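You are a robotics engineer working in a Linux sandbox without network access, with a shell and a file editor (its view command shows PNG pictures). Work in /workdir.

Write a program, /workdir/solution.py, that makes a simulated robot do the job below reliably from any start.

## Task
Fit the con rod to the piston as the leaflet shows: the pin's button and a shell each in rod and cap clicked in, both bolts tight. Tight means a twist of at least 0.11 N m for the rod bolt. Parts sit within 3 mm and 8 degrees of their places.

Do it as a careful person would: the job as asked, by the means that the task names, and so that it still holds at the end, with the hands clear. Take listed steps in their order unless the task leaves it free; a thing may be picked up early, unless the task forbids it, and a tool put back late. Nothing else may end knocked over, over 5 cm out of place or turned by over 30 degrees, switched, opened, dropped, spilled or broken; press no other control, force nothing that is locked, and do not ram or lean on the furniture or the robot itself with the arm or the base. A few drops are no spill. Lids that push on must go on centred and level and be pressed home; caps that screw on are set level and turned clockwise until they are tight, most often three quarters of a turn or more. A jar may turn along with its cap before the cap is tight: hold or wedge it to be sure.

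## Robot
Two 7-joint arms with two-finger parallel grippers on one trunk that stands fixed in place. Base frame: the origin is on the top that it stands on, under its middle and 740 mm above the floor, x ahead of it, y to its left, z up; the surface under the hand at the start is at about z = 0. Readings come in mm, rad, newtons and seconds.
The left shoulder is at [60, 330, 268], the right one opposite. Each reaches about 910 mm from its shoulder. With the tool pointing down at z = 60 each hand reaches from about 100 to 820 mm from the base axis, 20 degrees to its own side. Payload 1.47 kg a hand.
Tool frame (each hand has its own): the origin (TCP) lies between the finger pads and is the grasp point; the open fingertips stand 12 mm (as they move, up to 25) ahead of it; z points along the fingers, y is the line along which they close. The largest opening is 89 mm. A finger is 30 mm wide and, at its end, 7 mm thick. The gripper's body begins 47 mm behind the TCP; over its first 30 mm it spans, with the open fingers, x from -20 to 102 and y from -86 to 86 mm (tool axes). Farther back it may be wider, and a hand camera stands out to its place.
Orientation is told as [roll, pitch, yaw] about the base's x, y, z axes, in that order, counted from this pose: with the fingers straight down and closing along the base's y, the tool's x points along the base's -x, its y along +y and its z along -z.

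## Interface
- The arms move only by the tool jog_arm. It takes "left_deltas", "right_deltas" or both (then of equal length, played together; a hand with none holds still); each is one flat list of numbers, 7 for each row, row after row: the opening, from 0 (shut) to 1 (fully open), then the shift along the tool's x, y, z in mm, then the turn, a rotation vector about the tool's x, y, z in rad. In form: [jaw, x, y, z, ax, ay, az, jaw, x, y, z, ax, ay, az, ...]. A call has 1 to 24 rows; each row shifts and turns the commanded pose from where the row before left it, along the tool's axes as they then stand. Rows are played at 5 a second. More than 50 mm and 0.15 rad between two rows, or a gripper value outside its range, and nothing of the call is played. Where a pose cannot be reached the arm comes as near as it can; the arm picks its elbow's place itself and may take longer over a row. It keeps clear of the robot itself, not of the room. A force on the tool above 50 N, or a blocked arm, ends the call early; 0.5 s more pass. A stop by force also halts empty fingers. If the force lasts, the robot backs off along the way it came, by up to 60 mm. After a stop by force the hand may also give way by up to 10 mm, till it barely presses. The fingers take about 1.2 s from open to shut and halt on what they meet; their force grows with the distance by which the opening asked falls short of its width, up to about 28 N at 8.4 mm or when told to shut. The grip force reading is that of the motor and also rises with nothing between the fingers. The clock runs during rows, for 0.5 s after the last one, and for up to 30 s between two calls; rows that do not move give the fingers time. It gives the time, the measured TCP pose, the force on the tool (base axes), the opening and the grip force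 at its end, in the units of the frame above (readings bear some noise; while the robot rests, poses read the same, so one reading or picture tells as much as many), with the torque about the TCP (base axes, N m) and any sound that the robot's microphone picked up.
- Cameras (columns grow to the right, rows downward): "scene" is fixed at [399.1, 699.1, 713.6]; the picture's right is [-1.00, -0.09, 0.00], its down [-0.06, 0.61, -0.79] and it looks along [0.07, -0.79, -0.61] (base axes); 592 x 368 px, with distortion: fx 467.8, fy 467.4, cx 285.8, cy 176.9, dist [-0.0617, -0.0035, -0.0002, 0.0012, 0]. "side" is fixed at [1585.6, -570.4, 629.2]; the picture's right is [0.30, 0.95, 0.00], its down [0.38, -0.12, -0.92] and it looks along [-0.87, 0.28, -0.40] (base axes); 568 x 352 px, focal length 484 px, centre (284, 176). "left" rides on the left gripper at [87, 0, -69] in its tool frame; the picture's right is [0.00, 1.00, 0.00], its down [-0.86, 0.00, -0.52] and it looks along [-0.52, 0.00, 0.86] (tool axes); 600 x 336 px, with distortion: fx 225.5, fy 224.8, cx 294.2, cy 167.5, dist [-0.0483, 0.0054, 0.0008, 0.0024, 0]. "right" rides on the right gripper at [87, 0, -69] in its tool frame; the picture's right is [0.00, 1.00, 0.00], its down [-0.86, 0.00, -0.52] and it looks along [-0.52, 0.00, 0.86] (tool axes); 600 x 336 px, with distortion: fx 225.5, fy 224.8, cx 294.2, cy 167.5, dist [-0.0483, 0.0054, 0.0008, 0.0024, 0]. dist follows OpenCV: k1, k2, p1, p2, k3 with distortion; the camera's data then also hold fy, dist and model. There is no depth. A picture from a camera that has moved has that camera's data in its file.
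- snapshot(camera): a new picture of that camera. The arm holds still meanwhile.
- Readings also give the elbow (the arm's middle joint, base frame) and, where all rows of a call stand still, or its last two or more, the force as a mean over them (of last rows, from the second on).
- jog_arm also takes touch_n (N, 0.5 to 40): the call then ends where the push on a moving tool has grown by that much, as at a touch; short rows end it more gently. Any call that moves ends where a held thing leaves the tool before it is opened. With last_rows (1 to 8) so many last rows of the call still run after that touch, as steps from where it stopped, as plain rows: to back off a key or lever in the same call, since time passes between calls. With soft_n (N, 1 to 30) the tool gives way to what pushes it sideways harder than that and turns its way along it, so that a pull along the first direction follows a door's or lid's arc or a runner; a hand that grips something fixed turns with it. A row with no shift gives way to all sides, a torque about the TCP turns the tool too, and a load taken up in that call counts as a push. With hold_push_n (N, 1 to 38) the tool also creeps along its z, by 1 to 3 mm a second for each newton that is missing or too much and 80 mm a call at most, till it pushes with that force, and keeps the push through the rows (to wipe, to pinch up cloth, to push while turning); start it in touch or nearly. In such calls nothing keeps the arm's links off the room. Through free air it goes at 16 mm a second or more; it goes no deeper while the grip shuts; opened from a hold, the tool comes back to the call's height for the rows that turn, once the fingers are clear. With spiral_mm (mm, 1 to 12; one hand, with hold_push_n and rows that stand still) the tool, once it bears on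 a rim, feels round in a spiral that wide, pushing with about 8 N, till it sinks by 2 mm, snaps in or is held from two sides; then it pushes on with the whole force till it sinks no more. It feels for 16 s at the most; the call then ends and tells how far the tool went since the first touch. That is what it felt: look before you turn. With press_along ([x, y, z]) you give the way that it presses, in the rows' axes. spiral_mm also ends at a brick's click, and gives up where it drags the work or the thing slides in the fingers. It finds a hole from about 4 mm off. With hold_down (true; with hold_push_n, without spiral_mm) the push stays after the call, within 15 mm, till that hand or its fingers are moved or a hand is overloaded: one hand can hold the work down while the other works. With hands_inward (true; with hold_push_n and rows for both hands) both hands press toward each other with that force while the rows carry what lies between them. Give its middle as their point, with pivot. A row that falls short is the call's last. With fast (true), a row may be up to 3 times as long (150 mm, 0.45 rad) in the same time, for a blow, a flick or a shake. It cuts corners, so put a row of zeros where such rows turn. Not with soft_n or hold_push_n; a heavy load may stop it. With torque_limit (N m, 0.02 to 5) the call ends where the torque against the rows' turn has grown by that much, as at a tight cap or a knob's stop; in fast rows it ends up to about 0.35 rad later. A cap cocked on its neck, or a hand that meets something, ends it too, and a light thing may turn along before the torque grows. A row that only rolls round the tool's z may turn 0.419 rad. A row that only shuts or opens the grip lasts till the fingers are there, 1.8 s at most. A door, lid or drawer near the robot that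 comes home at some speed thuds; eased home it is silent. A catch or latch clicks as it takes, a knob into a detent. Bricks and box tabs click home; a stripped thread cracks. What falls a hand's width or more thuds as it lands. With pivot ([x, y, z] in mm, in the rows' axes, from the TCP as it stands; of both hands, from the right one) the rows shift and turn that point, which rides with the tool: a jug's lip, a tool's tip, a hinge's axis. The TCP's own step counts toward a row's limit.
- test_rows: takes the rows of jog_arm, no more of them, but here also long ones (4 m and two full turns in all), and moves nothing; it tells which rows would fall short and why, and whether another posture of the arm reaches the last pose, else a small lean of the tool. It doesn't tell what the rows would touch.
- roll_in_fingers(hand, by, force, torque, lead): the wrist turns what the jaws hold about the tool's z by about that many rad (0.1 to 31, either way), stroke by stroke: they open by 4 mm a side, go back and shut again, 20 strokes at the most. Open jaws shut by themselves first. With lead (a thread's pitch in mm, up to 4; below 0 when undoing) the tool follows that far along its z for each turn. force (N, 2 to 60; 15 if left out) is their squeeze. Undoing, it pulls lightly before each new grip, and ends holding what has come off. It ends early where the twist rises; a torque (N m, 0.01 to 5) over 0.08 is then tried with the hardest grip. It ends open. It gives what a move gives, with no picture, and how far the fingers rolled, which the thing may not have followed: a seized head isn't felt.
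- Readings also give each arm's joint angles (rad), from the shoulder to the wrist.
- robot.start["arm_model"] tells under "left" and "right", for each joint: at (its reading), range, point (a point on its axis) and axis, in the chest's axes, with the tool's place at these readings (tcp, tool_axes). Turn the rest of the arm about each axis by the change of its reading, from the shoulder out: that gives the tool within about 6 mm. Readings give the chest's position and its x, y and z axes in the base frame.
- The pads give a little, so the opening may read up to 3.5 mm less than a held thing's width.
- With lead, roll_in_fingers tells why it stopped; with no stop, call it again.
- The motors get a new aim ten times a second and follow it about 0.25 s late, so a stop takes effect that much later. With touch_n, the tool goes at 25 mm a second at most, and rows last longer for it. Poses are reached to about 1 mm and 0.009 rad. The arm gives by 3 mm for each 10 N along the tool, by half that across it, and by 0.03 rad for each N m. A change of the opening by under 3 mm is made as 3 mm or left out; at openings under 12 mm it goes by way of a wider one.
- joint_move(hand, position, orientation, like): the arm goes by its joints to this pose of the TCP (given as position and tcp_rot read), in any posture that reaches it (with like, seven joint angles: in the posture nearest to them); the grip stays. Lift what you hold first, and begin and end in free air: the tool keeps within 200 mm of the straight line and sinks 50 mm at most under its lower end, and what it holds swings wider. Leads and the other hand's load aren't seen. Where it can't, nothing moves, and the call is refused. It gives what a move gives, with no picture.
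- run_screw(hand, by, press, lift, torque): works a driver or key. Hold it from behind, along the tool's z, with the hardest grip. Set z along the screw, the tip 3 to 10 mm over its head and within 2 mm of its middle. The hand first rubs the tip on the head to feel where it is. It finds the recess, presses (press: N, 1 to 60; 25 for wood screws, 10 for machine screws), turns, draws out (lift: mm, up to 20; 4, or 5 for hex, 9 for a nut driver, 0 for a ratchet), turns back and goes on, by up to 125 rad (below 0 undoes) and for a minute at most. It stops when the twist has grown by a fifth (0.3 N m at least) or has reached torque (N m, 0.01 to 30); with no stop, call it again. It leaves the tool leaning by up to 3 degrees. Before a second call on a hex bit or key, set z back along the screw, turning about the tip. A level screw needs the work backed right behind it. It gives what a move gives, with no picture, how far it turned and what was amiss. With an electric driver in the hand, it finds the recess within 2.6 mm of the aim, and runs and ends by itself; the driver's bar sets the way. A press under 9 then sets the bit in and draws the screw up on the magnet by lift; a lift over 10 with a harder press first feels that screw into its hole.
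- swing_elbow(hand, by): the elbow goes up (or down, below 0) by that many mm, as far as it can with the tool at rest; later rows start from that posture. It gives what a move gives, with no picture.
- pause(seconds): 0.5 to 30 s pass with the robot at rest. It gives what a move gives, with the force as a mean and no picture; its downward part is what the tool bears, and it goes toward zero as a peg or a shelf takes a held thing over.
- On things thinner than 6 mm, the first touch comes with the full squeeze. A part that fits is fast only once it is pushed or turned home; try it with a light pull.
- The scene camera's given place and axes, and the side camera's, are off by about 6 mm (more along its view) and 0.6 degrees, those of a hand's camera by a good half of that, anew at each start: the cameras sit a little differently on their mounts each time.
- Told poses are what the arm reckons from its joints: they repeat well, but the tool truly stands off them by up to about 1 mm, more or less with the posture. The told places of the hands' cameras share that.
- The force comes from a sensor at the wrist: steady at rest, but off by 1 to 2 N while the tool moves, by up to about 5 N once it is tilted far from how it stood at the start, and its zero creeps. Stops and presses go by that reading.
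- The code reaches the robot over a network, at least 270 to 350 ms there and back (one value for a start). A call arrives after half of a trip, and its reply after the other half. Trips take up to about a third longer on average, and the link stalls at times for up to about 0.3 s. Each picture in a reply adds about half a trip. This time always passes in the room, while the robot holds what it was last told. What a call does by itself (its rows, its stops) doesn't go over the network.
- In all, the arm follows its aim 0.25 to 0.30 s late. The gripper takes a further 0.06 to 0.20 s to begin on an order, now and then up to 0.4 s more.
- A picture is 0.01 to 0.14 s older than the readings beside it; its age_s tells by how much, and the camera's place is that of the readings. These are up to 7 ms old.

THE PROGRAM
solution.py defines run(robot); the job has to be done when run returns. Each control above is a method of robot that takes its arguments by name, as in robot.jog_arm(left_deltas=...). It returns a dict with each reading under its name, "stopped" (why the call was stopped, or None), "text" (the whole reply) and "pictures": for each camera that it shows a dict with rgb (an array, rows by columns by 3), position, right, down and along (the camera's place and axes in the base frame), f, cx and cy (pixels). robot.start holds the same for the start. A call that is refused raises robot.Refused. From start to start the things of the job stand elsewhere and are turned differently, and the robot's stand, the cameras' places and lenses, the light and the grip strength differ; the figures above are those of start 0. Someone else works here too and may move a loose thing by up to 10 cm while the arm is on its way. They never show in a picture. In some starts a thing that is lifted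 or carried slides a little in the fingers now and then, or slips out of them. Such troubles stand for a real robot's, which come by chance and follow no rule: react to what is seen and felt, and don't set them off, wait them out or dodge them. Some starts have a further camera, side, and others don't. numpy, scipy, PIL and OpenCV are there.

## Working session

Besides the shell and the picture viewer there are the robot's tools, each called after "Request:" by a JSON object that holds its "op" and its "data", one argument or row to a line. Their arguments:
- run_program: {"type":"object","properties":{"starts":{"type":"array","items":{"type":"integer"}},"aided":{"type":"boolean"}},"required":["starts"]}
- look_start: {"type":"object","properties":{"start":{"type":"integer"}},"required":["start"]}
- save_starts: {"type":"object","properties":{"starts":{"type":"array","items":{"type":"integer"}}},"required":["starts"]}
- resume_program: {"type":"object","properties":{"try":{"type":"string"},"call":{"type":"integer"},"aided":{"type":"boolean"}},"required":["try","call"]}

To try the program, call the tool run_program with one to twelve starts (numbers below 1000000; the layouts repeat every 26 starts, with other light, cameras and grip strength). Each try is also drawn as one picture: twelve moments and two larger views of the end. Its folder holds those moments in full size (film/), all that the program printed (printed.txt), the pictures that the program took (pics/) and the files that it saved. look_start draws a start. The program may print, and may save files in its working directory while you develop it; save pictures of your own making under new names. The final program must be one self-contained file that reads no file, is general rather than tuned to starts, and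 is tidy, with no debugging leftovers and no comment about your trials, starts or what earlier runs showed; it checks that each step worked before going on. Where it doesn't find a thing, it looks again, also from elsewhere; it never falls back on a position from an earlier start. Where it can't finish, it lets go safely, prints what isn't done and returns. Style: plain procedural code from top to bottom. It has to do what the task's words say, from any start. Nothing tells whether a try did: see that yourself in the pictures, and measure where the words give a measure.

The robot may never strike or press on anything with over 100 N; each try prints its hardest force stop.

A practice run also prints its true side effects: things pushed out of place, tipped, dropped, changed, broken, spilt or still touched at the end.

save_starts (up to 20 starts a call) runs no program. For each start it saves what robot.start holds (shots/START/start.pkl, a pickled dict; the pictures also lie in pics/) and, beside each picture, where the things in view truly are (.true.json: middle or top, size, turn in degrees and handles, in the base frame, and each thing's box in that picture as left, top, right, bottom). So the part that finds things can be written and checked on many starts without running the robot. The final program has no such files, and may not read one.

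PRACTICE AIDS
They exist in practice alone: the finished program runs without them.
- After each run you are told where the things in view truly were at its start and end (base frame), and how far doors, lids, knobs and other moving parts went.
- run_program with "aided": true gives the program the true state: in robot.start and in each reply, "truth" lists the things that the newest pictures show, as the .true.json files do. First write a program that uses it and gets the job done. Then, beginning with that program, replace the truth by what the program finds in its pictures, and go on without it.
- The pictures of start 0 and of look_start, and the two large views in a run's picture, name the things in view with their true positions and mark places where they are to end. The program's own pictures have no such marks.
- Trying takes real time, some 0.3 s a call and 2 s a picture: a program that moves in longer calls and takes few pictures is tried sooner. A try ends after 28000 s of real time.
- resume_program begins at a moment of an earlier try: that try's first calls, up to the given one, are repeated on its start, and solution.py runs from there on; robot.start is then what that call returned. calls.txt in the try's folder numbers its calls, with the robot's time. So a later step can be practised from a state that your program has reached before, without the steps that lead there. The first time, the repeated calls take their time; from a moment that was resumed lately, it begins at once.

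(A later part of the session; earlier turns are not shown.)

Request:
{"op": "resume_program", "data": {
  "try": "033_start11",
  "call": 93,
  "aided": true
}}

```text
start 11: the program crashed; ended at 536 s after 162 calls; force stops 0; side effects: pr pin is still touched; picture: runs/036_start11/film.png
truly, at the start (base frame, mm): con rod middle [163.0, -22.0, 12.0], turned 177.0 degrees; gudgeon pin middle [130.0, -429.0, 26.0], turned -90.0 degrees; rod cap middle [316.0, -219.0, 17.0], turned 109.0 degrees; ring dowel middle [27.0, -530.0, 8.0], turned -118.0 degrees; ring dowel middle [191.0, -606.0, 8.0], turned -100.0 degrees; pin button middle [286.0, -645.0, 10.0], turned 150.0 degrees; copper bearing shell middle [297.0, 17.0, 13.0], turned 23.0 degrees; bright bearing shell middle [219.0, 105.0, 13.0], turned -79.0 degrees; rod bolt middle [321.0, -406.0, 6.0], turned 91.0 degrees; rod bolt middle [410.0, -397.0, 6.0], turned 71.0 degrees; leaflet middle [532.0, -86.0, 133.0], turned -110.0 degrees; slipper piston middle [210.0, -250.0, 45.0], turned -90.0 degrees
truly, at the end (base frame, mm): con rod middle [209.0, -250.0, 115.0], turned 90.0 degrees; gudgeon pin middle [145.0, -430.0, 26.0], turned -82.0 degrees; rod cap middle [316.0, -219.0, 17.0], turned 109.0 degrees; ring dowel middle [27.0, -530.0, 8.0], turned -118.0 degrees; ring dowel middle [191.0, -606.0, 8.0], turned -100.0 degrees; pin button middle [286.0, -645.0, 10.0], turned 150.0 degrees; copper bearing shell middle [297.0, 17.0, 13.0], turned 23.0 degrees; bright bearing shell middle [219.0, 105.0, 13.0], turned -79.0 degrees; rod bolt middle [321.0, -406.0, 6.0], turned 91.0 degrees; rod bolt middle [410.0, -397.0, 6.0], turned 71.0 degrees; slipper piston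 middle [209.0, -250.0, 45.0], turned 87.0 degrees
the pin: the pin lay where no hand could take it; trying again
the pin: the pin lay where no hand could take it; trying again
the pin: the pin lay where no hand could take it; trying again
the pin: the pin lay where no hand could take it; trying again
the pin: the pin lay where no hand could take it; trying again
the pin: the pin lay where no hand could take it; trying again
the pin: the pin lay where no hand could take it; trying again
the pin: the pin lay where no hand could take it; trying again
the pin: the pin lay where no hand could take it; trying again
the pin: the pin lay where no hand could take it; trying again
the pin: the right hand did not arrive (None); trying again
the pin: the right hand did not arrive (None); trying again
Traceback (most recent call last):
  File "solution.py", line 2272, in run
    try: (resume(robot) if RESUME else _run(robot))
          ~~~~~~^^^^^^^
  File "solution.py", line 2286, in resume
    truth('before'); turn_by_rod(np.pi); truth('after'); do_step(*STEPS[1]); do_step(*STEPS[2]); truth('button'); dump('turned')
                                                         ~~~~~~~^^^^^^^^^^^
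  File "solution.py", line 2264, in do_step
    i=[s[0] for s in STEPS].index(name); LAST['drop']=True; dump('step%d'%i); note('=====',i,name,'call',LOG[0].n,'%.0fs'%(time.time()-LOG[0].t)); _do_step(name,*a)
                                                                                                                                                   ~~~~~~~~^^^^^^^^^
  File "solution.py", line 2162, in do_step
    raise Hopeless("it failed too often")
<run_path>.Hopeless: it failed too often
```

```bash
cd /workdir && head -24 runs/036_start11/log.txt | cut -c1-210; grep -n "#\|!!!" runs/036_start11/log.txt | sed -n 5,30p | cut -c1-120
```

```text
1 snapshot scene
 # before con rod [209.0 -250.0 115.0] -90.0 0
 # before slipper piston [210.0 -250.0 45.0] -90.0 90
2 jog_a r r: 2 [209.9 -250.4 265.0] f [0.2 -0.6 -0.5] g 34.0  
3 joint r [330.2 -203.6 272.4] f [0.3 -0.1 -0.1] g 34.0  dq 0.03
4 joint r [410.3 -147.2 342.1] f [0.8 -0.3 -0.4] g 34.0  dq 0.03
5 joint r [417.8 -89.5 433.0] f [0.4 -0.8 -0.1] g 34.0  dq 0.11
6 joint r [357.7 -43.2 488.2] f [0.8 -0.7 -0.5] g 34.0  dq 0.01
7 joint r [269.3 -24.8 475.4] f [0.8 -1.1 -0.2] g 34.0  dq 0.02
8 joint r [202.0 -51.1 400.1] f [0.7 -0.9 0.2] g 34.0  dq 0.02
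9 joint r [184.9 -128.1 304.8] f [0.4 -0.7 0.4] g 34.0  dq 0.04
10 joint r [209.3 -250.1 242.2] f [0.0 0.0 -0.2] g 34.0  dq 0.05
11 snapshot right
  # refresh [-0.35 0.08 -0.35] pis: [-0.0 -0.2 0.0 0.0 0.0 -0.1] rod: [-0.1 -0.4 193.9 -0.1 0.2 0.1] [0.71 0.7 ] 
12 jog_a r r: 4 [209.0 -250.4 200.1] f [-0.2 0.1 -0.4] g 34.0  
13 jog_a r r: 1 [209.9 -249.6 200.3] f [-0.1 0.0 -0.2] g 34.0  
14 jog_a r r: 1 [209.1 -250.4 199.3] f [0.6 -0.2 -0.4] g 34.0  
15 jog_a r r: 5 touc: 5 [208.8 -249.2 181.9] f [0.3 -0.4 0.1] g 34.0  
16 jog_a r r: 2 [209.6 -250.2 181.6] f [2.2 -1.8 0.3] g 23.9  
17 jog_a r r: 5 [208.8 -249.7 196.9] f [0.4 -0.2 -4.8] g 23.9  
18 jog_a r r: 1 [209.4 -250.6 200.1] f [0.1 0.0 -4.5] g 23.9  
19 jog_a r r: 24 torq: 1.0 [209.4 -249.3 198.8] f [0.6 0.2 -3.6] g 23.9  
20 jog_a r r: 7 torq: 1.0 [209.6 -249.7 198.6] f [0.8 0.1 -5.4] g 23.9  
21 jog_a r r: 1 [209.6 -249.5 199.0] f [0.6 0.0 -4.8] g 23.9  
32: # after slipper piston [209.0 -250.0 45.0] 87.0 90
41:  # drag_clear pin [ 130. -430.  26.] 7s
42:!!! the pin: the pin lay where no hand could take it; trying again
46:  # review [bol0 62 cap0 53 bol0 54 pin1 43 dow0 51 cop0 25 bri0 25 dow0 25 but0 18] 
53:  # drag_clear pin [ 124. -430.  12.] 7s
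54:!!! the pin: the pin lay where no hand could take it; trying again
60:  # review [cap0 58 bol0 51 bol0 49 pin0 34 cop0 25 bri0 25 but0 27 dow0 19 dow0 16] 
66:  # drag_clear pin [ 129. -430.  26.] 6s
67:!!! the pin: the pin lay where no hand could take it; trying again
73:  # review [cap0 57 bol0 50 bol0 50 pin1 39 but0 32 cop0 25 bri0 25 dow0 23 dow0 22] 
79:  # drag_clear pin [ 125. -443.  12.] 6s
80:!!! the pin: the pin lay where no hand could take it; trying again
85:  # review [bol0 60 bol0 56 cap0 50 pin1 38 but0 37 cop0 25 bri0 25 dow0 23 dow0 17] 
94:  # drag_clear pin [ 117. -438.  12.] 9s
95:!!! the pin: the pin lay where no hand could take it; trying again
100:  # review [bol0 60 cap0 49 bol0 53 pin1 36 but0 40 cop0 25 bri0 25 dow0 21 dow0 16] 
105:  # drag_clear pin [ 120. -440.  12.] 4s
106:!!! the pin: the pin lay where no hand could take it; trying again
111:  # review [bol0 61 cap0 51 bol0 50 but0 52 dow0 55 pin0 40 dow0 38 cop0 25 bri0 25] 
120:  # drag_clear pin [ 131. -430.  26.] 10s
121:!!! the pin: the pin lay where no hand could take it; trying again
128:  # review [bol0 60 cap0 51 bol0 53 dow0 54 pin0 37 cop0 25 bri0 25 but0 22 dow0 25] 
139:  # drag_clear pin [ 138. -429.  26.] 12s
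140:!!! the pin: the pin lay where no hand could take it; trying again
145:  # review [bol0 62 cap0 53 bol0 52 dow0 55 pin0 35 but0 32 cop0 25 bri0 25 dow0 25] 
156:  # drag_clear pin [ 140. -430.  26.] 12s
```

```bash
cd /workdir; ls; wc -l src/*.py dev.py; cat b.sh; cat src/10_kin.py src/20_world.py
```

```text
b.sh
base.py
cal
dev.py
exp.py
exp_jm.py
exp_lib.py
pics
runs
shots
solution.py
src
src_bak_033
src_bak_feed
start0
tools
v
   168 src/10_kin.py
   156 src/20_world.py
   289 src/30_motion.py
   260 src/40_fit.py
    87 src/45_shapes.py
   143 src/55_look.py
   228 src/57_find.py
   183 src/58_grasp.py
   272 src/60_handle.py
   255 src/65_fit_in.py
   148 src/70_job.py
    89 dev.py
  2278 total
# sh b.sh [RUN_FOLDER FIRST_STEP LAST_STEP]: dev build, optionally resuming with the saved state of that step
cd /workdir; cat src/[1-7]*.py dev.py > solution.py
if [ -n "$1" ]; then python3 - "$@" <<'P'
import sys,pickle,re
d,i,j=sys.argv[1],int(sys.argv[2]),int(sys.argv[3])
st=pickle.dumps(pickle.load(open(f'runs/{d}/step{i}.pkl','rb'))['S']).hex()
open('solution.py','a').write(f"RESUME={(d,i,j)!r}\nSTATE={st!r}\n")
print([l for l in open(f'runs/{d}/log.txt') if l.startswith(f'===== {i} ')])
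P
fi
python3 -m pyflakes solution.py 2>/dev/null | head
import numpy as np
import cv2
from scipy.spatial.transform import Rotation
from scipy.spatial.distance import cdist
from scipy import ndimage

# ----------------------------------------------------------------------------------------------
# Geometry helpers. Poses are 4 x 4 matrices, lengths are in mm.
# ----------------------------------------------------------------------------------------------
EX, EY, EZ = np.eye(3)
DOWN = np.diag([-1.0, 1.0, -1.0])
HANDS = ("left", "right")
OTHER = {"left": "right", "right": "left"}
rad = np.radians
norm = np.linalg.norm


def unit(v):
    v = np.asarray(v, float)
    return v / np.maximum(norm(v, axis=-1, keepdims=True), 1e-12)


def rot(vector):
    return Rotation.from_rotvec(np.asarray(vector, float)).as_matrix()


def rotvec(R):
    return Rotation.from_matrix(R).as_rotvec()


def frame(p=(0, 0, 0), R=None):
    T = np.eye(4)
    T[:3, 3] = p
    if R is not None:
        T[:3, :3] = R
    return T


def shift(x=0.0, y=0.0, z=0.0):
    return frame((x, y, z))


def turn(axis, angle):
    return frame(R=rot(unit(axis) * angle))


def inv(T):
    return frame(-T[:3, :3].T @ T[:3, 3], T[:3, :3].T)


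def apply(T, points):
    return np.asarray(points, float) @ T[:3, :3].T + T[:3, 3]


def moved(T, offset):
    return frame(T[:3, 3] + offset, T[:3, :3])


def axes(z, y):
    """The rotation with this z axis whose y axis lies nearest to y."""
    z = unit(z)
    x = unit(np.cross(y, z))
    return np.stack([x, np.cross(z, x), z], axis=1)


def heading(angle):
    return np.array([np.cos(angle), np.sin(angle), 0.0])


def gap_between(A, B):
    return norm(A[:3, 3] - B[:3, 3]), norm(rotvec(A[:3, :3].T @ B[:3, :3]))


def blend(A, B, s):
    R = A[:3, :3] @ rot(s * rotvec(A[:3, :3].T @ B[:3, :3]))
    return frame((1 - s) * A[:3, 3] + s * B[:3, 3], R)


# ----------------------------------------------------------------------------------------------
# Arm kinematics. Joint vectors are in the right arm's sense; MIRROR converts the left arm's.
# ----------------------------------------------------------------------------------------------
MIRROR = {"left": np.array([-1.0, 1, -1, 1, -1, 1, -1]), "right": np.ones(7)}
SHOULDER = {"left": np.array([60.0, 330, 268]), "right": np.array([60.0, -330, 268])}
UPPER_ARM = np.array([52.5, 0, 293.0])
FOREARM = np.array([-77.5, 0, 342.5])
WRIST = np.array([-76.0, 0, 246.8])
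FLANGE_TO_TOOL = np.diag([-1.0, -1.0, 1.0])
Q_LOW = np.array([-3.054, -2.024, -3.054, -0.052, -3.054, -1.658, -3.054])
Q_HIGH = np.array([3.054, 2.059, 3.054, 3.159, 3.054, 3.106, 3.054])


def about(axis, angles):
    """Rotations about y (axis 1) or z (axis 2) for an array of angles."""
    c, s = np.cos(angles), np.sin(angles)
    R = np.zeros(np.shape(angles) + (3, 3))
    i, j = (2, 0) if axis == 1 else (0, 1)
    R[..., axis, axis] = 1
    R[..., i, i] = R[..., j, j] = c
    R[..., i, j], R[..., j, i] = -s, s
    return R


def links(hand, q):
    """Rotations and origins of the seven links for joint vectors q (n x 7); the last is the tool."""
    R, Rs = np.eye(3), []
    for i, axis in enumerate((2, 1, 2, 1, 2, 1, 2)):
        R = R @ about(axis, q[:, i])
        Rs.append(R)
    Rs[6] = Rs[6] @ FLANGE_TO_TOOL
    shoulder = np.broadcast_to(SHOULDER[hand], (len(q), 3))
    elbow = shoulder + Rs[2] @ UPPER_ARM
    wrist = elbow + Rs[3] @ FOREARM
    return Rs, [shoulder, shoulder, shoulder, elbow, wrist, wrist, wrist + Rs[5] @ WRIST]


def tool_pose(hand, q):
    Rs, ps = links(hand, np.asarray(q)[None])
    return frame(ps[6][0], Rs[6][0])


def postures(hand, T, count=48):
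    """All joint vectors that reach the tool pose T, sampled over the last joint."""
    q7 = np.linspace(Q_LOW[6] + 0.05, Q_HIGH[6] - 0.05, count)
    R6 = T[:3, :3] @ FLANGE_TO_TOOL @ about(2, -q7)
    reach = T[:3, 3] - R6 @ WRIST - SHOULDER[hand]
    a, b = norm(UPPER_ARM), norm(FOREARM)
    bend = (norm(reach, axis=1) ** 2 - a * a - b * b) / (2 * a * b)
    straight = np.arctan2(UPPER_ARM[0], UPPER_ARM[2]) - np.arctan2(FOREARM[0], FOREARM[2])
    q4 = straight + np.arccos(np.clip(bend, -1, 1))
    local = unit(UPPER_ARM + about(1, q4) @ FOREARM)
    lean = q4 - np.arctan2(local[:, 0], local[:, 2])
    w, y6 = unit(reach), R6[:, :, 1]
    along = np.sum(w * y6, axis=1)
    e1 = unit(y6 - along[:, None] * w)
    c = -along / np.tan(lean) / np.sqrt(np.maximum(1 - along ** 2, 1e-12))
    valid = (np.abs(bend) < 1) & (np.abs(c) < 1)
    found = []
    for side in (1, -1):
        n = c[:, None] * e1 + side * np.sqrt(np.maximum(1 - c * c, 0))[:, None] * np.cross(w, e1)
        R3 = np.stack([n, np.cross(w, n), w], axis=2) @ about(1, lean - q4)
        R56 = np.swapaxes(R3 @ about(1, q4), 1, 2) @ R6
        q5 = np.arctan2(-R56[:, 0, 1], R56[:, 1, 1])
        q6 = np.arctan2(-R56[:, 2, 0], R56[:, 2, 2])
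        for s in (1, -1):
            q1 = np.arctan2(s * R3[:, 1, 2], s * R3[:, 0, 2])
            q2 = s * np.arccos(np.clip(R3[:, 2, 2], -1, 1))
            q3 = np.arctan2(s * R3[:, 2, 1], -s * R3[:, 2, 0])
            found.append(np.stack([q1, q2, q3, q4, q5, q6, q7], axis=1)[valid])
    q = np.concatenate(found)
    return q[joint_room(q) > 0.03]


def joint_room(q):
    return np.minimum(q - Q_LOW, Q_HIGH - q).min(axis=-1)


def follow(hand, q, T):
    """Where the joints q (n x 7) go when the tool is led to a nearby pose T by the least motion."""
    for _ in range(3):
        Rs, ps = links(hand, q)
        spin = np.stack([Rs[i][:, :, a] for i, a in enumerate((2, 1, 2, 1, 2, 1, 2))], axis=1)
        arm = ps[6][:, None] - np.stack(ps, axis=1)
        J = np.swapaxes(np.concatenate([np.cross(spin, arm) / 300, spin], axis=2), 1, 2)
        twist = 0.5 * np.cross(Rs[6], T[:3, :3][None], axis=1).sum(axis=2)
        error = np.concatenate([(T[:3, 3] - ps[6]) / 300, twist], axis=1)
        step = np.linalg.solve(J @ np.swapaxes(J, 1, 2) + 1e-4 * np.eye(6), error[:, :, None])
        q = q + (np.swapaxes(J, 1, 2) @ step)[:, :, 0]
    return q, norm(error, axis=1) < 0.004


# ----------------------------------------------------------------------------------------------
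# What the arms must keep clear of. An obstacle is an upright rounded box: (pose, half size, radius).
# ----------------------------------------------------------------------------------------------
S = {}  # everything that is known about the robot and the bench during a run


def block(T, low, high):
    low, high = np.array(low, float), np.array(high, float)
    return T @ frame((low + high) / 2), np.abs(high - low) / 2, 0.0


def drum(T, radius, low, high):
    return T @ shift(z=(low + high) / 2), np.array([0, 0, (high - low) / 2]), float(radius)


BASE, MAST = np.eye(4), shift(-8, 0, 100) @ turn(EY, rad(-13))
FEET = {hand: frame(SHOULDER[hand] * [1, 1, 0]) for hand in HANDS}
ROBOT = {"mast": [drum(BASE, 50, 0, 46), drum(BASE, 36, 46, 84), block(turn(EY, rad(-7)), (-82, -25, 83), (84, 25, 99)),
                  drum(MAST, 22, 0, 900), block(MAST, (-60, -90, 640), (70, 90, 900))],
         **{hand + " pedestal": [drum(foot, 65, 0, 14), drum(foot, 47, 0, 215), block(foot, (-95, -15, 20), (0, 15, 60))]
            for hand, foot in FEET.items()}}
# The room round its fixed parts that the robot does not let its arms enter.
KEEP_OUT = [block(BASE, (-60, -56, 0), (56, 56, 66)), drum(MAST, 42, 0, 900), block(MAST, (-85, -115, 615), (95, 115, 900))]
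KEEP_OUT += [drum(foot, *size) for foot in FEET.values() for size in ((79, 0, 95), (71, 95, 215))]


def bench_obstacles(F):
    """The fixture and what is fixed to the bench with it; F is the fixture's pose."""
    posts = [block(F, (-96, -57, 0), (96, 57, 11))] + [drum(F @ shift(s * 82, t * 43), 7, 0, 18) for s in (-1, 1) for t in (-1, 1)]
    for s in (-1, 1):
        posts += [block(F, (s * 56.5, -16, 0), (s * 71, 16, 171)), block(F, (s * 29.5, -16, 163), (s * 60, 16, 171)),
                  block(F, (s * 34, -16, 171), (s * 72, 16, 185))]
    posts += [drum(F, 50, 0, 22), drum(F, 42, 0, 34), block(F, (-42, -32, 0), (-25, 32, 78)), block(F, (25, -32, 0), (42, 32, 78))]
    piston = [block(F, (-30, -33, 0), (30, 33, 72))]
    holders = [block(F, (164, -94, 0), (196, -66, 21)), block(F, (180, 36, 0), (320, 64, 3)),
               drum(F @ shift(198, 50), 10, 0, 18), drum(F @ shift(250, 50), 9, 0, 36), drum(F @ shift(302, 50), 9, 0, 36),
               block(F, (-432, 32, 0), (-277, 48, 14))]
    return {"posts": posts, "piston": piston, "holders": holders, "wall": [block(F, (-1500, 535, -10), (1500, 700, 1500)), block(F, (-1500, 515, 500), (1500, 700, 1500))],
            "cartons": [block(F, (355, 360, 0), (900, 535, 75))]}


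def distances(points, obstacles):
    """Signed distance from each point (... x 3) to the nearest of the obstacles."""
    flat = points.reshape(-1, 3).astype(np.float32)
    nearest = np.full(len(flat), 200.0, np.float32)
    low, high = flat.min(axis=0), flat.max(axis=0)
    for T, half, radius in obstacles:
        span = np.abs(T[:3, :3]) @ (half + [radius, radius, 0]) + 110
        if np.any(T[:3, 3] - span > high) or np.any(T[:3, 3] + span < low):
            continue
        x, y, z = np.abs(T[:3, :3].T.astype(np.float32) @ (flat - T[:3, 3].astype(np.float32)).T) - half[:, None].astype(np.float32)
        side = np.hypot(np.maximum(x, 0), np.maximum(y, 0)) + np.minimum(np.maximum(x, y), 0) - radius
        nearest = np.minimum(nearest, np.hypot(np.maximum(side, 0), np.maximum(z, 0)) + np.minimum(np.maximum(side, z), 0))
    return nearest.reshape(points.shape[:-1])


def obstacles(skip=()):
    return [solid for name, solids in S["obstacles"].items() if name not in skip for solid in solids]


def tip(gap):
    """How far the fingertips stand ahead of the TCP at this opening."""
    return -30 + np.sqrt(55.0 ** 2 - (gap / 2 - 8.9) ** 2)


def gripper_balls(gap):
    """Balls (x, y, z, radius) in the tool frame that cover the gripper and its camera."""
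    y, z = gap / 2, tip(gap)
    elbow = np.array([np.interp(gap, (0, 24, 89), (39, 49, 73)), np.interp(gap, (0, 24, 89), (-45, -50, -68))])
    joint = np.array([y + 11, z - 46])
    balls = []
    for s in (-1, 1):
        balls += [(x, s * (y + 3.2), z - d, 3.2) for x in (-12, -4, 4, 12) for d in (3, 10, 18, 26, 35)]
        balls += [(x, s * (y + 8), z - d, 4) for x in (-6, 6) for d in (14, 23, 32)]
        balls += [(x, s * joint[0], joint[1], 8) for x in (-8, 8)]
        balls += [(0, s * p[0], p[1], 10) for p in (elbow, (2 * elbow + joint) / 3, (elbow + 2 * joint) / 3)]
        balls += [(x, s * 38, -60, 17) for x in (-5, 15)] + [(4, s * 27, -88, 31), (2, s * 18, -122, 37)]
        balls += [(-44, s * 9, d, 16) for d in (-92, -112)] + [(x, s * 7, d, 15) for x, d in ((88, -88), (96, -79))]
    balls += [(5, s * 12, -70, 26) for s in (-1, 1)]
    return np.array(balls + [(48, 0, -114, 10), (66, 0, -102, 10), (0, 0, -160, 41)], float)


ARM_BALLS = np.array([(0, 0, 0, -10, 54), (0, 0, 62, 0, 54), (1, 0, 55, 75, 56), (1, 0, 5, 135, 56), (2, 15, 0, 220, 54),
                      (3, 0, 40, 0, 56), (3, 0, -40, 0, 56), (3, -50, 0, 40, 58), (3, -77, 0, 105, 48), (3, -77, 0, 165, 45),
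                      (4, 0, 0, -115, 46), (4, 0, 0, -60, 52), (5, 0, 22, 0, 46), (5, 0, -22, 0, 46), (5, -40, 0, 5, 46),
                      (5, -76, 0, 0, 44), (5, -76, 0, 45, 41)], float)
HAND_BALLS = np.array([(0, s * y, z, r) for s in (-1, 1) for y, z, r in ((22, 0, 24), (32, -60, 33), (20, -110, 39))]
                      + [(0, 0, -160, 41), (-42, 0, -102, 24), (92, 0, -83, 24)], float)


def arm_balls(hand, q):
    """Centres of the balls that cover the arm at joint vectors q, and the tool's rotations and places."""
    Rs, ps = links(hand, q)
    side = np.array([1, MIRROR[hand][0], 1])
    return np.stack([ps[int(b[0])] + Rs[int(b[0])] @ (b[1:4] * side) for b in ARM_BALLS], axis=1), Rs[6], ps[6]


def whole_arm(hand):
    """Balls that cover an arm as it stands, with its gripper and what that holds."""
    centres, R, p = arm_balls(hand, joints(hand)[None])
    tool = tool_balls(hand)
    return np.concatenate([np.c_[centres[0], ARM_BALLS[:, 4]], np.c_[tool[:, :3] @ R[0].T + p[0], tool[:, 3]]])


def tool_balls(hand):
    """A coarse cover of the gripper as it is, with its load."""
    balls = gripper_balls(reading(hand, "finger_gap"))
    fingers = [(0, s * (reading(hand, "finger_gap") / 2 + 4), z, 19) for s in (-1, 1) for z in (12, -12)]
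    return np.concatenate([balls[balls[:, 3] >= 10], fingers, S["held"][hand]["balls"] if hand in S["held"] else np.zeros((0, 4))])


def apart(centres, radii, balls):
    """Least gap between sets of balls (n x m x 3, m) and other balls (k x 4), for each of the n sets."""
    gaps = cdist(centres.reshape(-1, 3), balls[:, :3]) - balls[:, 3]
    return (gaps.min(axis=1).reshape(centres.shape[:2]) - radii).min(axis=1)


def arm_room(hand, q, other=None):
    """Clearance of the links at joint vectors q from the bench, the rest of the robot and each other."""
    centres, R, p = arm_balls(hand, q)
    radii = ARM_BALLS[:, 4]
    room = np.minimum(distances(centres, obstacles([hand + " pedestal"])), centres[:, :, 2]) - radii
    room[:, :2] += 30
    allowed = (distances(centres[:, 3:], KEEP_OUT) - radii[3:]).min(axis=1)
    far = np.concatenate([centres[:, 10:], p[:, None] + HAND_BALLS[:, :3] @ np.swapaxes(R, 1, 2)], axis=1)
    gaps = norm(far[:, :, None] - centres[:, None, :12], axis=3) - np.r_[radii[10:], HAND_BALLS[:, 3]][:, None] - radii[:12]
    folded = np.minimum(gaps[:, :, :4].min(axis=(1, 2)) - 14, gaps[:, 7:, 4:].min(axis=(1, 2)) - 8)
    room = np.minimum(np.minimum(room.min(axis=1), allowed), folded)
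    if other is None:
        return room
    return np.minimum(room, apart(np.concatenate([centres, far[:, 7:]], axis=1), np.r_[radii, HAND_BALLS[:, 3]], other) - 16)


def tool_room(poses, balls, skip=(), other=None):
    """Clearance of balls that ride on the tool at these poses: from obstacles, and from the bench top."""
    poses = np.asarray(poses)
    centres = poses[:, None, :3, 3] + balls[:, :3] @ np.swapaxes(poses[:, :3, :3], 1, 2)
    room = (distances(centres, obstacles(skip)) - balls[:, 3]).min(axis=1)
    if other is not None:
        room = np.minimum(room, apart(centres, balls[:, 3], other))
    return room, (centres[:, :, 2] - balls[:, 3]).min(axis=1)


def allowed_room(poses, balls):
    """Clearance of balls that ride on the tool at these poses from the room that the robot keeps them out of."""
    return (distances(poses[:, None, :3, 3] + balls[:, :3] @ np.swapaxes(poses[:, :3, :3], 1, 2), KEEP_OUT) - balls[:, 3]).min(axis=1)


def reading(hand, name):
    return S["reply"][hand + "_" + name]


def joints(hand):
    return np.array(reading(hand, "joint angles")) * MIRROR[hand]
```

```bash
cd /workdir; cat src/30_motion.py
```

```text
# ----------------------------------------------------------------------------------------------
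# Moving the arms
# ----------------------------------------------------------------------------------------------
FULL_GAP = 89.0
RANDOM = np.random.default_rng(0)


class Trouble(Exception):
    """A step did not work and has to be looked at again."""


class Hopeless(Exception):
    """A step cannot be done."""


def pose(hand):
    return frame(reading(hand, "position"), Rotation.from_euler("xyz", reading(hand, "tcp_rot")).as_matrix() @ DOWN)


def force(hand):
    return np.array(reading(hand, "contact_force"))


def call(name, **given):
    S["reply"] = getattr(S["robot"], name)(**given)
    S["heard"] += [line for line in S["reply"]["text"].splitlines() if line.startswith("heard")]
    for hand, held in list(S["held"].items()):
        if reading(hand, "finger_gap") < held["width"] - 7:
            del S["held"][hand]
            S["aim"][hand] = pose(hand)
            lose(held["kind"], apply(pose(hand) @ held["part"], MIDDLE[held["kind"]]))
            rest(1.0)
            raise Trouble(f"the {held['kind']} has left the fingers")
    return S["reply"]


def lose(kind, place):
    """Notes that a part has to be looked for around a place, lying any way."""
    S["dropped"].add(kind)
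    S["last seen"][kind] = place


def rest(seconds=0.5):
    call("pause", seconds=seconds)


def commanded(hand):
    """The pose that the hand was last told, or the measured one if a stop has changed that."""
    aim, now = S["aim"][hand], pose(hand)
    off, askew = gap_between(aim, now)
    return frame(aim[:3, 3] if off < 1.0 else now[:3, 3], aim[:3, :3] if askew < 0.011 else now[:3, :3])


def rows_between(hand, A, B, step, twist=0.12):
    distance, angle = gap_between(A, B)
    count = max(1, int(np.ceil(max(distance / step, angle / twist))))
    stations = [blend(A, B, s) for s in np.linspace(0, 1, count + 1)]
    steps = [inv(a) @ b for a, b in zip(stations, stations[1:])]
    return [np.r_[S["jaw"][hand], D[:3, 3], rotvec(D[:3, :3])] for D in steps]


def play(hand, rows, **options):
    """Plays rows and tells why they stopped, or None."""
    for first in range(0, len(rows), 24):
        stopped = call("jog_arm", **{hand + "_deltas": np.ravel(rows[first:first + 24]).tolist()}, **options)["stopped"]
        if stopped:
            S["aim"][hand] = pose(hand)
            return stopped
    return None


def line(hand, *poses, step=20.0, **options):
    """Leads the tool straight through the poses and tells why it stopped, or None."""
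    path = [commanded(hand), *poses]
    S["aim"][hand] = poses[-1]
    return play(hand, [row for A, B in zip(path, path[1:]) for row in rows_between(hand, A, B, step)], **options)


def glide(hand, *poses, step=20.0, **options):
    """A straight move through free air, which has to arrive."""
    stopped = line(hand, *poses, step=step, **options)
    if not stopped and gap_between(pose(hand), poses[-1])[0] > 1.5:
        stopped = line(hand, poses[-1], step=step, **options)
    if stopped or gap_between(pose(hand), poses[-1])[0] > 4:
        raise Trouble(f"the {hand} hand did not arrive ({stopped})")


def settle(hand, T, point=(0, 0, 0)):
    """Trims the hand's place until a point that rides on it stands where the pose T puts it."""
    for _ in range(2):
        error = apply(T, point) - apply(pose(hand), point)
        if not 0.35 < norm(error) < 4:
            return
        play(hand, [np.r_[S["jaw"][hand], error @ T[:3, :3], 0, 0, 0]])


def set_gap(hand, gap):
    """Drives the fingers to an opening and gives the opening that they came to."""
    S["jaw"][hand] = float(np.clip(gap / FULL_GAP, 0, 1))
    play(hand, [np.r_[S["jaw"][hand], np.zeros(6)]] * 2)
    return reading(hand, "finger_gap")


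def dense(poses, step, twist):
    found = [poses[0]]
    for A, B in zip(poses, poses[1:]):
        distance, angle = gap_between(A, B)
        count = max(1, int(np.ceil(max(distance / step, angle / twist))))
        found += [blend(A, B, s) for s in np.linspace(0, 1, count + 1)[1:]]
    return found


def travel(q, goal):
    """A measure of the joints' way from postures to a goal."""
    return np.abs(q - goal) @ [1, 1, 1, 1, 0.7, 0.8, 0.3]


def course(hand, poses, start=None, other=None, toward=None):
    """Costs and postures at the first pose from which the arm can lead the tool through all of them, best first.

    Ways with a part in the hand count most: the way here if it has one, or the way on toward a posture.
    From a given start, the arm may use up some of its margins."""
    other = S["parked"][OTHER[hand]] if other is None else other
    first = q = postures(hand, poses[0], 72) if start is None else start[None]
    cost = np.zeros(len(q))
    for T in dense(poses, 45, 0.25):
        if not len(q):
            break
        q, arrived = follow(hand, q, T)
        room, free = arm_room(hand, q, other), joint_room(q)
        strain = (2 * np.maximum(1 - room / 40, 0) ** 2 + 2 * np.maximum(1 - free / 0.45, 0) ** 2
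                  + 3 * np.maximum(1.0 - q[:, 3], 0) + 3 * np.maximum(0.35 - np.abs(np.sin(q[:, 5])), 0)
                  + np.maximum(450 - links(hand, q)[1][3][:, 2], 0) / 120 + np.maximum(np.abs(q[:, [0, 2]]) - 1.6, 0).sum(axis=1))
        good = arrived & (room > 0) & (free > 0.1) if start is None else arrived & (room > -12) & (free > 0.02)
        first, q, cost = first[good], q[good], np.maximum(cost, strain)[good]
    cost += (0.15 if hand in S["held"] else 0.04) * travel(first, joints(hand)) + (0 if toward is None else 0.15 * travel(first, toward))
    cost += max((SHOULDER[hand][1] - poses[0][1, 3]) / SHOULDER[hand][1] - 1, 0)
    order = np.argsort(cost)
    return cost[order], first[order]


def joint_path(hand, goal, leeway):
    """Joint vectors that lead from where the arm stands to the goal with room to spare, or None.

    The tool rises by no more than the leeway above the higher end, and keeps well over the bench if that is small."""
    other, balls = whole_arm(OTHER[hand]), tool_balls(hand)

    def rooms(q):
        Rs, ps = links(hand, q)
        poses = np.tile(np.eye(4), (len(q), 1, 1))
        poses[:, :3, :3], poses[:, :3, 3] = Rs[6], ps[6]
        room, height = tool_room(poses, balls, other=other)
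        ease = np.minimum(100 * joint_room(q), (ps[3][:, 2] - 360) / 3)
        return np.c_[arm_room(hand, q, other), ease, allowed_room(poses, balls) + 12], np.minimum(room, height - S["unknown height"]), ps[6]

    ends = np.array([joints(hand), goal])
    arm_ends, tool_ends, places = rooms(ends)
    edge = min(apply(inv(S["F"]), places)[:, 1].min() - 25, -100 - leeway / 2)

    def reach(a, b):
        """The share of the way from a to b that is free."""
        shares = np.linspace(0, 1, int(np.abs(b - a).max() / 0.035) + 2)
        q = a + shares[:, None] * (b - a)
        arm, tool, place = rooms(q)
        away = np.abs(q[:, None] - ends)[..., None]
        least = np.minimum(arm_ends + 100 * away[:, :, :4].max(axis=2), np.maximum(arm_ends, 0) + 15 * away.max(axis=2))
        bad = np.any(arm < np.minimum(least.min(axis=1) - 1, 22), axis=1)
        bad |= tool < np.minimum((tool_ends - 2 + 0.2 * cdist(place, places)).min(axis=1), 35)
        bad |= (place[:, 2] > places[:, 2].max() + leeway) | (apply(inv(S["F"]), place)[:, 1] < edge)
        return shares[max(bad.argmax() - 3, 0)] if bad.any() else 1.0

    trees = [[[q]] for q in ends]
    for tree in trees:
        for _ in range(4):
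            q = tree[-1][-1]
            raised, arrived = follow(hand, q[None], moved(tool_pose(hand, q), 60 * EZ))
            if arrived[0] and joint_room(raised[0]) > 0.03 and reach(q, raised[0]) == 1:
                tree.append(tree[-1] + [raised[0]])
    path = next((a + b[::-1] for a in trees[0] for b in trees[1] if reach(a[-1], b[-1]) == 1), None)
    for attempt in range(500):
        if path:
            break
        aim = ends[0] + RANDOM.uniform() * (ends[1] - ends[0]) + RANDOM.normal(size=7) * (0.5 + attempt / 200)
        aim, grown = np.clip(aim, Q_LOW + 0.25, Q_HIGH - 0.25), {}
        for side in (attempt % 2, 1 - attempt % 2):
            branch = min(trees[side], key=lambda b: norm(b[-1] - aim))
            share = reach(branch[-1], aim)
            if share == 0:
                break
            aim = branch[-1] + share * (aim - branch[-1])
            grown[side] = branch + [aim]
            trees[side].append(grown[side])
        if len(grown) == 2 and share == 1:
            path = grown[0] + grown[1][-2::-1]
    short = path and [path[0]]
    while path and len(path) > 1:
        path = path[next(i for i in range(len(path) - 1, 0, -1) if i == 1 or reach(path[0], path[i]) == 1):]
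        short.append(path[0])
    return lowered(hand, short, reach) if short and hand in S["held"] else short


def lowered(hand, path, reach):
    """A path with its middle brought down to the level of its lower end where that is free, so that a part is carried low."""
    nodes = [path[0]]
    for a, b in zip(path, path[1:]):
        nodes += list(np.linspace(a, b, int(gap_between(tool_pose(hand, a), tool_pose(hand, b))[0] / 170) + 2)[1:])
    level = min(tool_pose(hand, q)[2, 3] for q in (path[0], path[-1]))
    for i in list(range(1, len(nodes) - 1)) * 5:
        T = tool_pose(hand, nodes[i])
        q, arrived = follow(hand, nodes[i][None], moved(T, -40 * EZ))
        if T[2, 3] > level + 25 and arrived[0] and reach(nodes[i - 1], q[0]) == 1 and reach(q[0], nodes[i + 1]) == 1:
            nodes[i] = q[0]
    return nodes


def euler(T):
    R = T[:3, :3] @ DOWN
    yaw = np.arctan2(R[1, 0], R[0, 0])
    R = rot(-yaw * EZ) @ R
    return [float(a) for a in (np.arctan2(-R[1, 2], R[1, 1]), np.arctan2(-R[2, 0], R[0, 0]), yaw)]


def joint_move(hand, q):
    S["aim"][hand] = T = tool_pose(hand, q)
    return call("joint_move", hand=hand, position=T[:3, 3].tolist(), orientation=euler(T), like=(q * MIRROR[hand]).tolist())["stopped"]


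def swing(hand, a, b):
    """One straight stretch in joint space, in pieces that the robot takes as they are. An arm that is stopped backs off."""
    if np.max(np.abs(b - a) * [1, 1, 1, 1, 1, 1, 0.5]) < 0.7:
        try:
            stopped = joint_move(hand, b)
            if stopped:
                joint_move(hand, a)
                raise Trouble(f"the {hand} arm was stopped on its way ({stopped})")
            return norm(np.subtract(*arm_balls(hand, np.array([joints(hand), b]))[0]), axis=1).max() < 50 and np.abs(joints(hand) - b).max() < 0.6
        except S["robot"].Refused:
            if np.abs(b - a).max() < 0.12:
                return False
    return swing(hand, a, (a + b) / 2) and swing(hand, (a + b) / 2, b)


def go(hand, choices):
    """Takes the arm through free air to the first of these postures that it finds a way to."""
    for leeway in (130, 260, 2000) if hand in S["held"] else (2000,):
        for goal in choices[:12:3]:
            path = joint_path(hand, goal, leeway)
            if path and all(swing(hand, a, b) for a, b in zip(path, path[1:]) if np.abs(b - a).max() > 0.004):
                return
    raise Trouble(f"the {hand} arm found no way")


def arm_cover(hand, q):
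    """Balls that cover an arm and its open gripper in a posture."""
    centres, R, p = arm_balls(hand, q[None])
    tool = np.array([(0, s * 45, -25, 50) for s in (-1, 1)] + [(0, 0, -110, 65), (90, 0, -83, 28)], float)
    return np.concatenate([np.c_[centres[0], ARM_BALLS[:, 4]], np.c_[tool[:, :3] @ R[0].T + p[0], tool[:, 3]]])


def choose_parking():
    """For each arm a posture in which it keeps out of the other's way."""
    S["parked"] = {hand: arm_cover(hand, joints(hand))[:2] for hand in HANDS}
    S["parking"] = {}
    busy = np.array([S["F"][:2, 3], (300, 0)])
    for hand in HANDS:
        found = []
        for angle in rad(np.arange(-150, 151, 30)):
            T = frame(SHOULDER[hand] + 260 * heading(angle) + 170 * EZ, rot(angle * EZ) @ DOWN)
            if tool_room([T], gripper_balls(FULL_GAP))[0][0] > 30:
                cost, q = course(hand, [T])
                found += [(c + 4 * np.exp(-cdist(arm_cover(hand, p)[4:, :2], busy) / 250).mean(axis=0).sum(), p) for c, p in zip(cost[:8], q)]
        S["parking"][hand] = np.array([p for _, p in sorted(found, key=lambda entry: entry[0])])
    S["parked"] = {hand: arm_cover(hand, S["parking"][hand][0]) for hand in HANDS}


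def park(hand):
    if np.abs(joints(hand) - S["parking"][hand][0]).max() > 0.3:
        go(hand, S["parking"][hand])


def take_up(option):
    """Brings a hand to the first pose of an option, with the other arm out of the way."""
    hand = option["hand"]
    if OTHER[hand] not in S["held"]:
        park(OTHER[hand])
    go(hand, option["postures"])
    return hand
```

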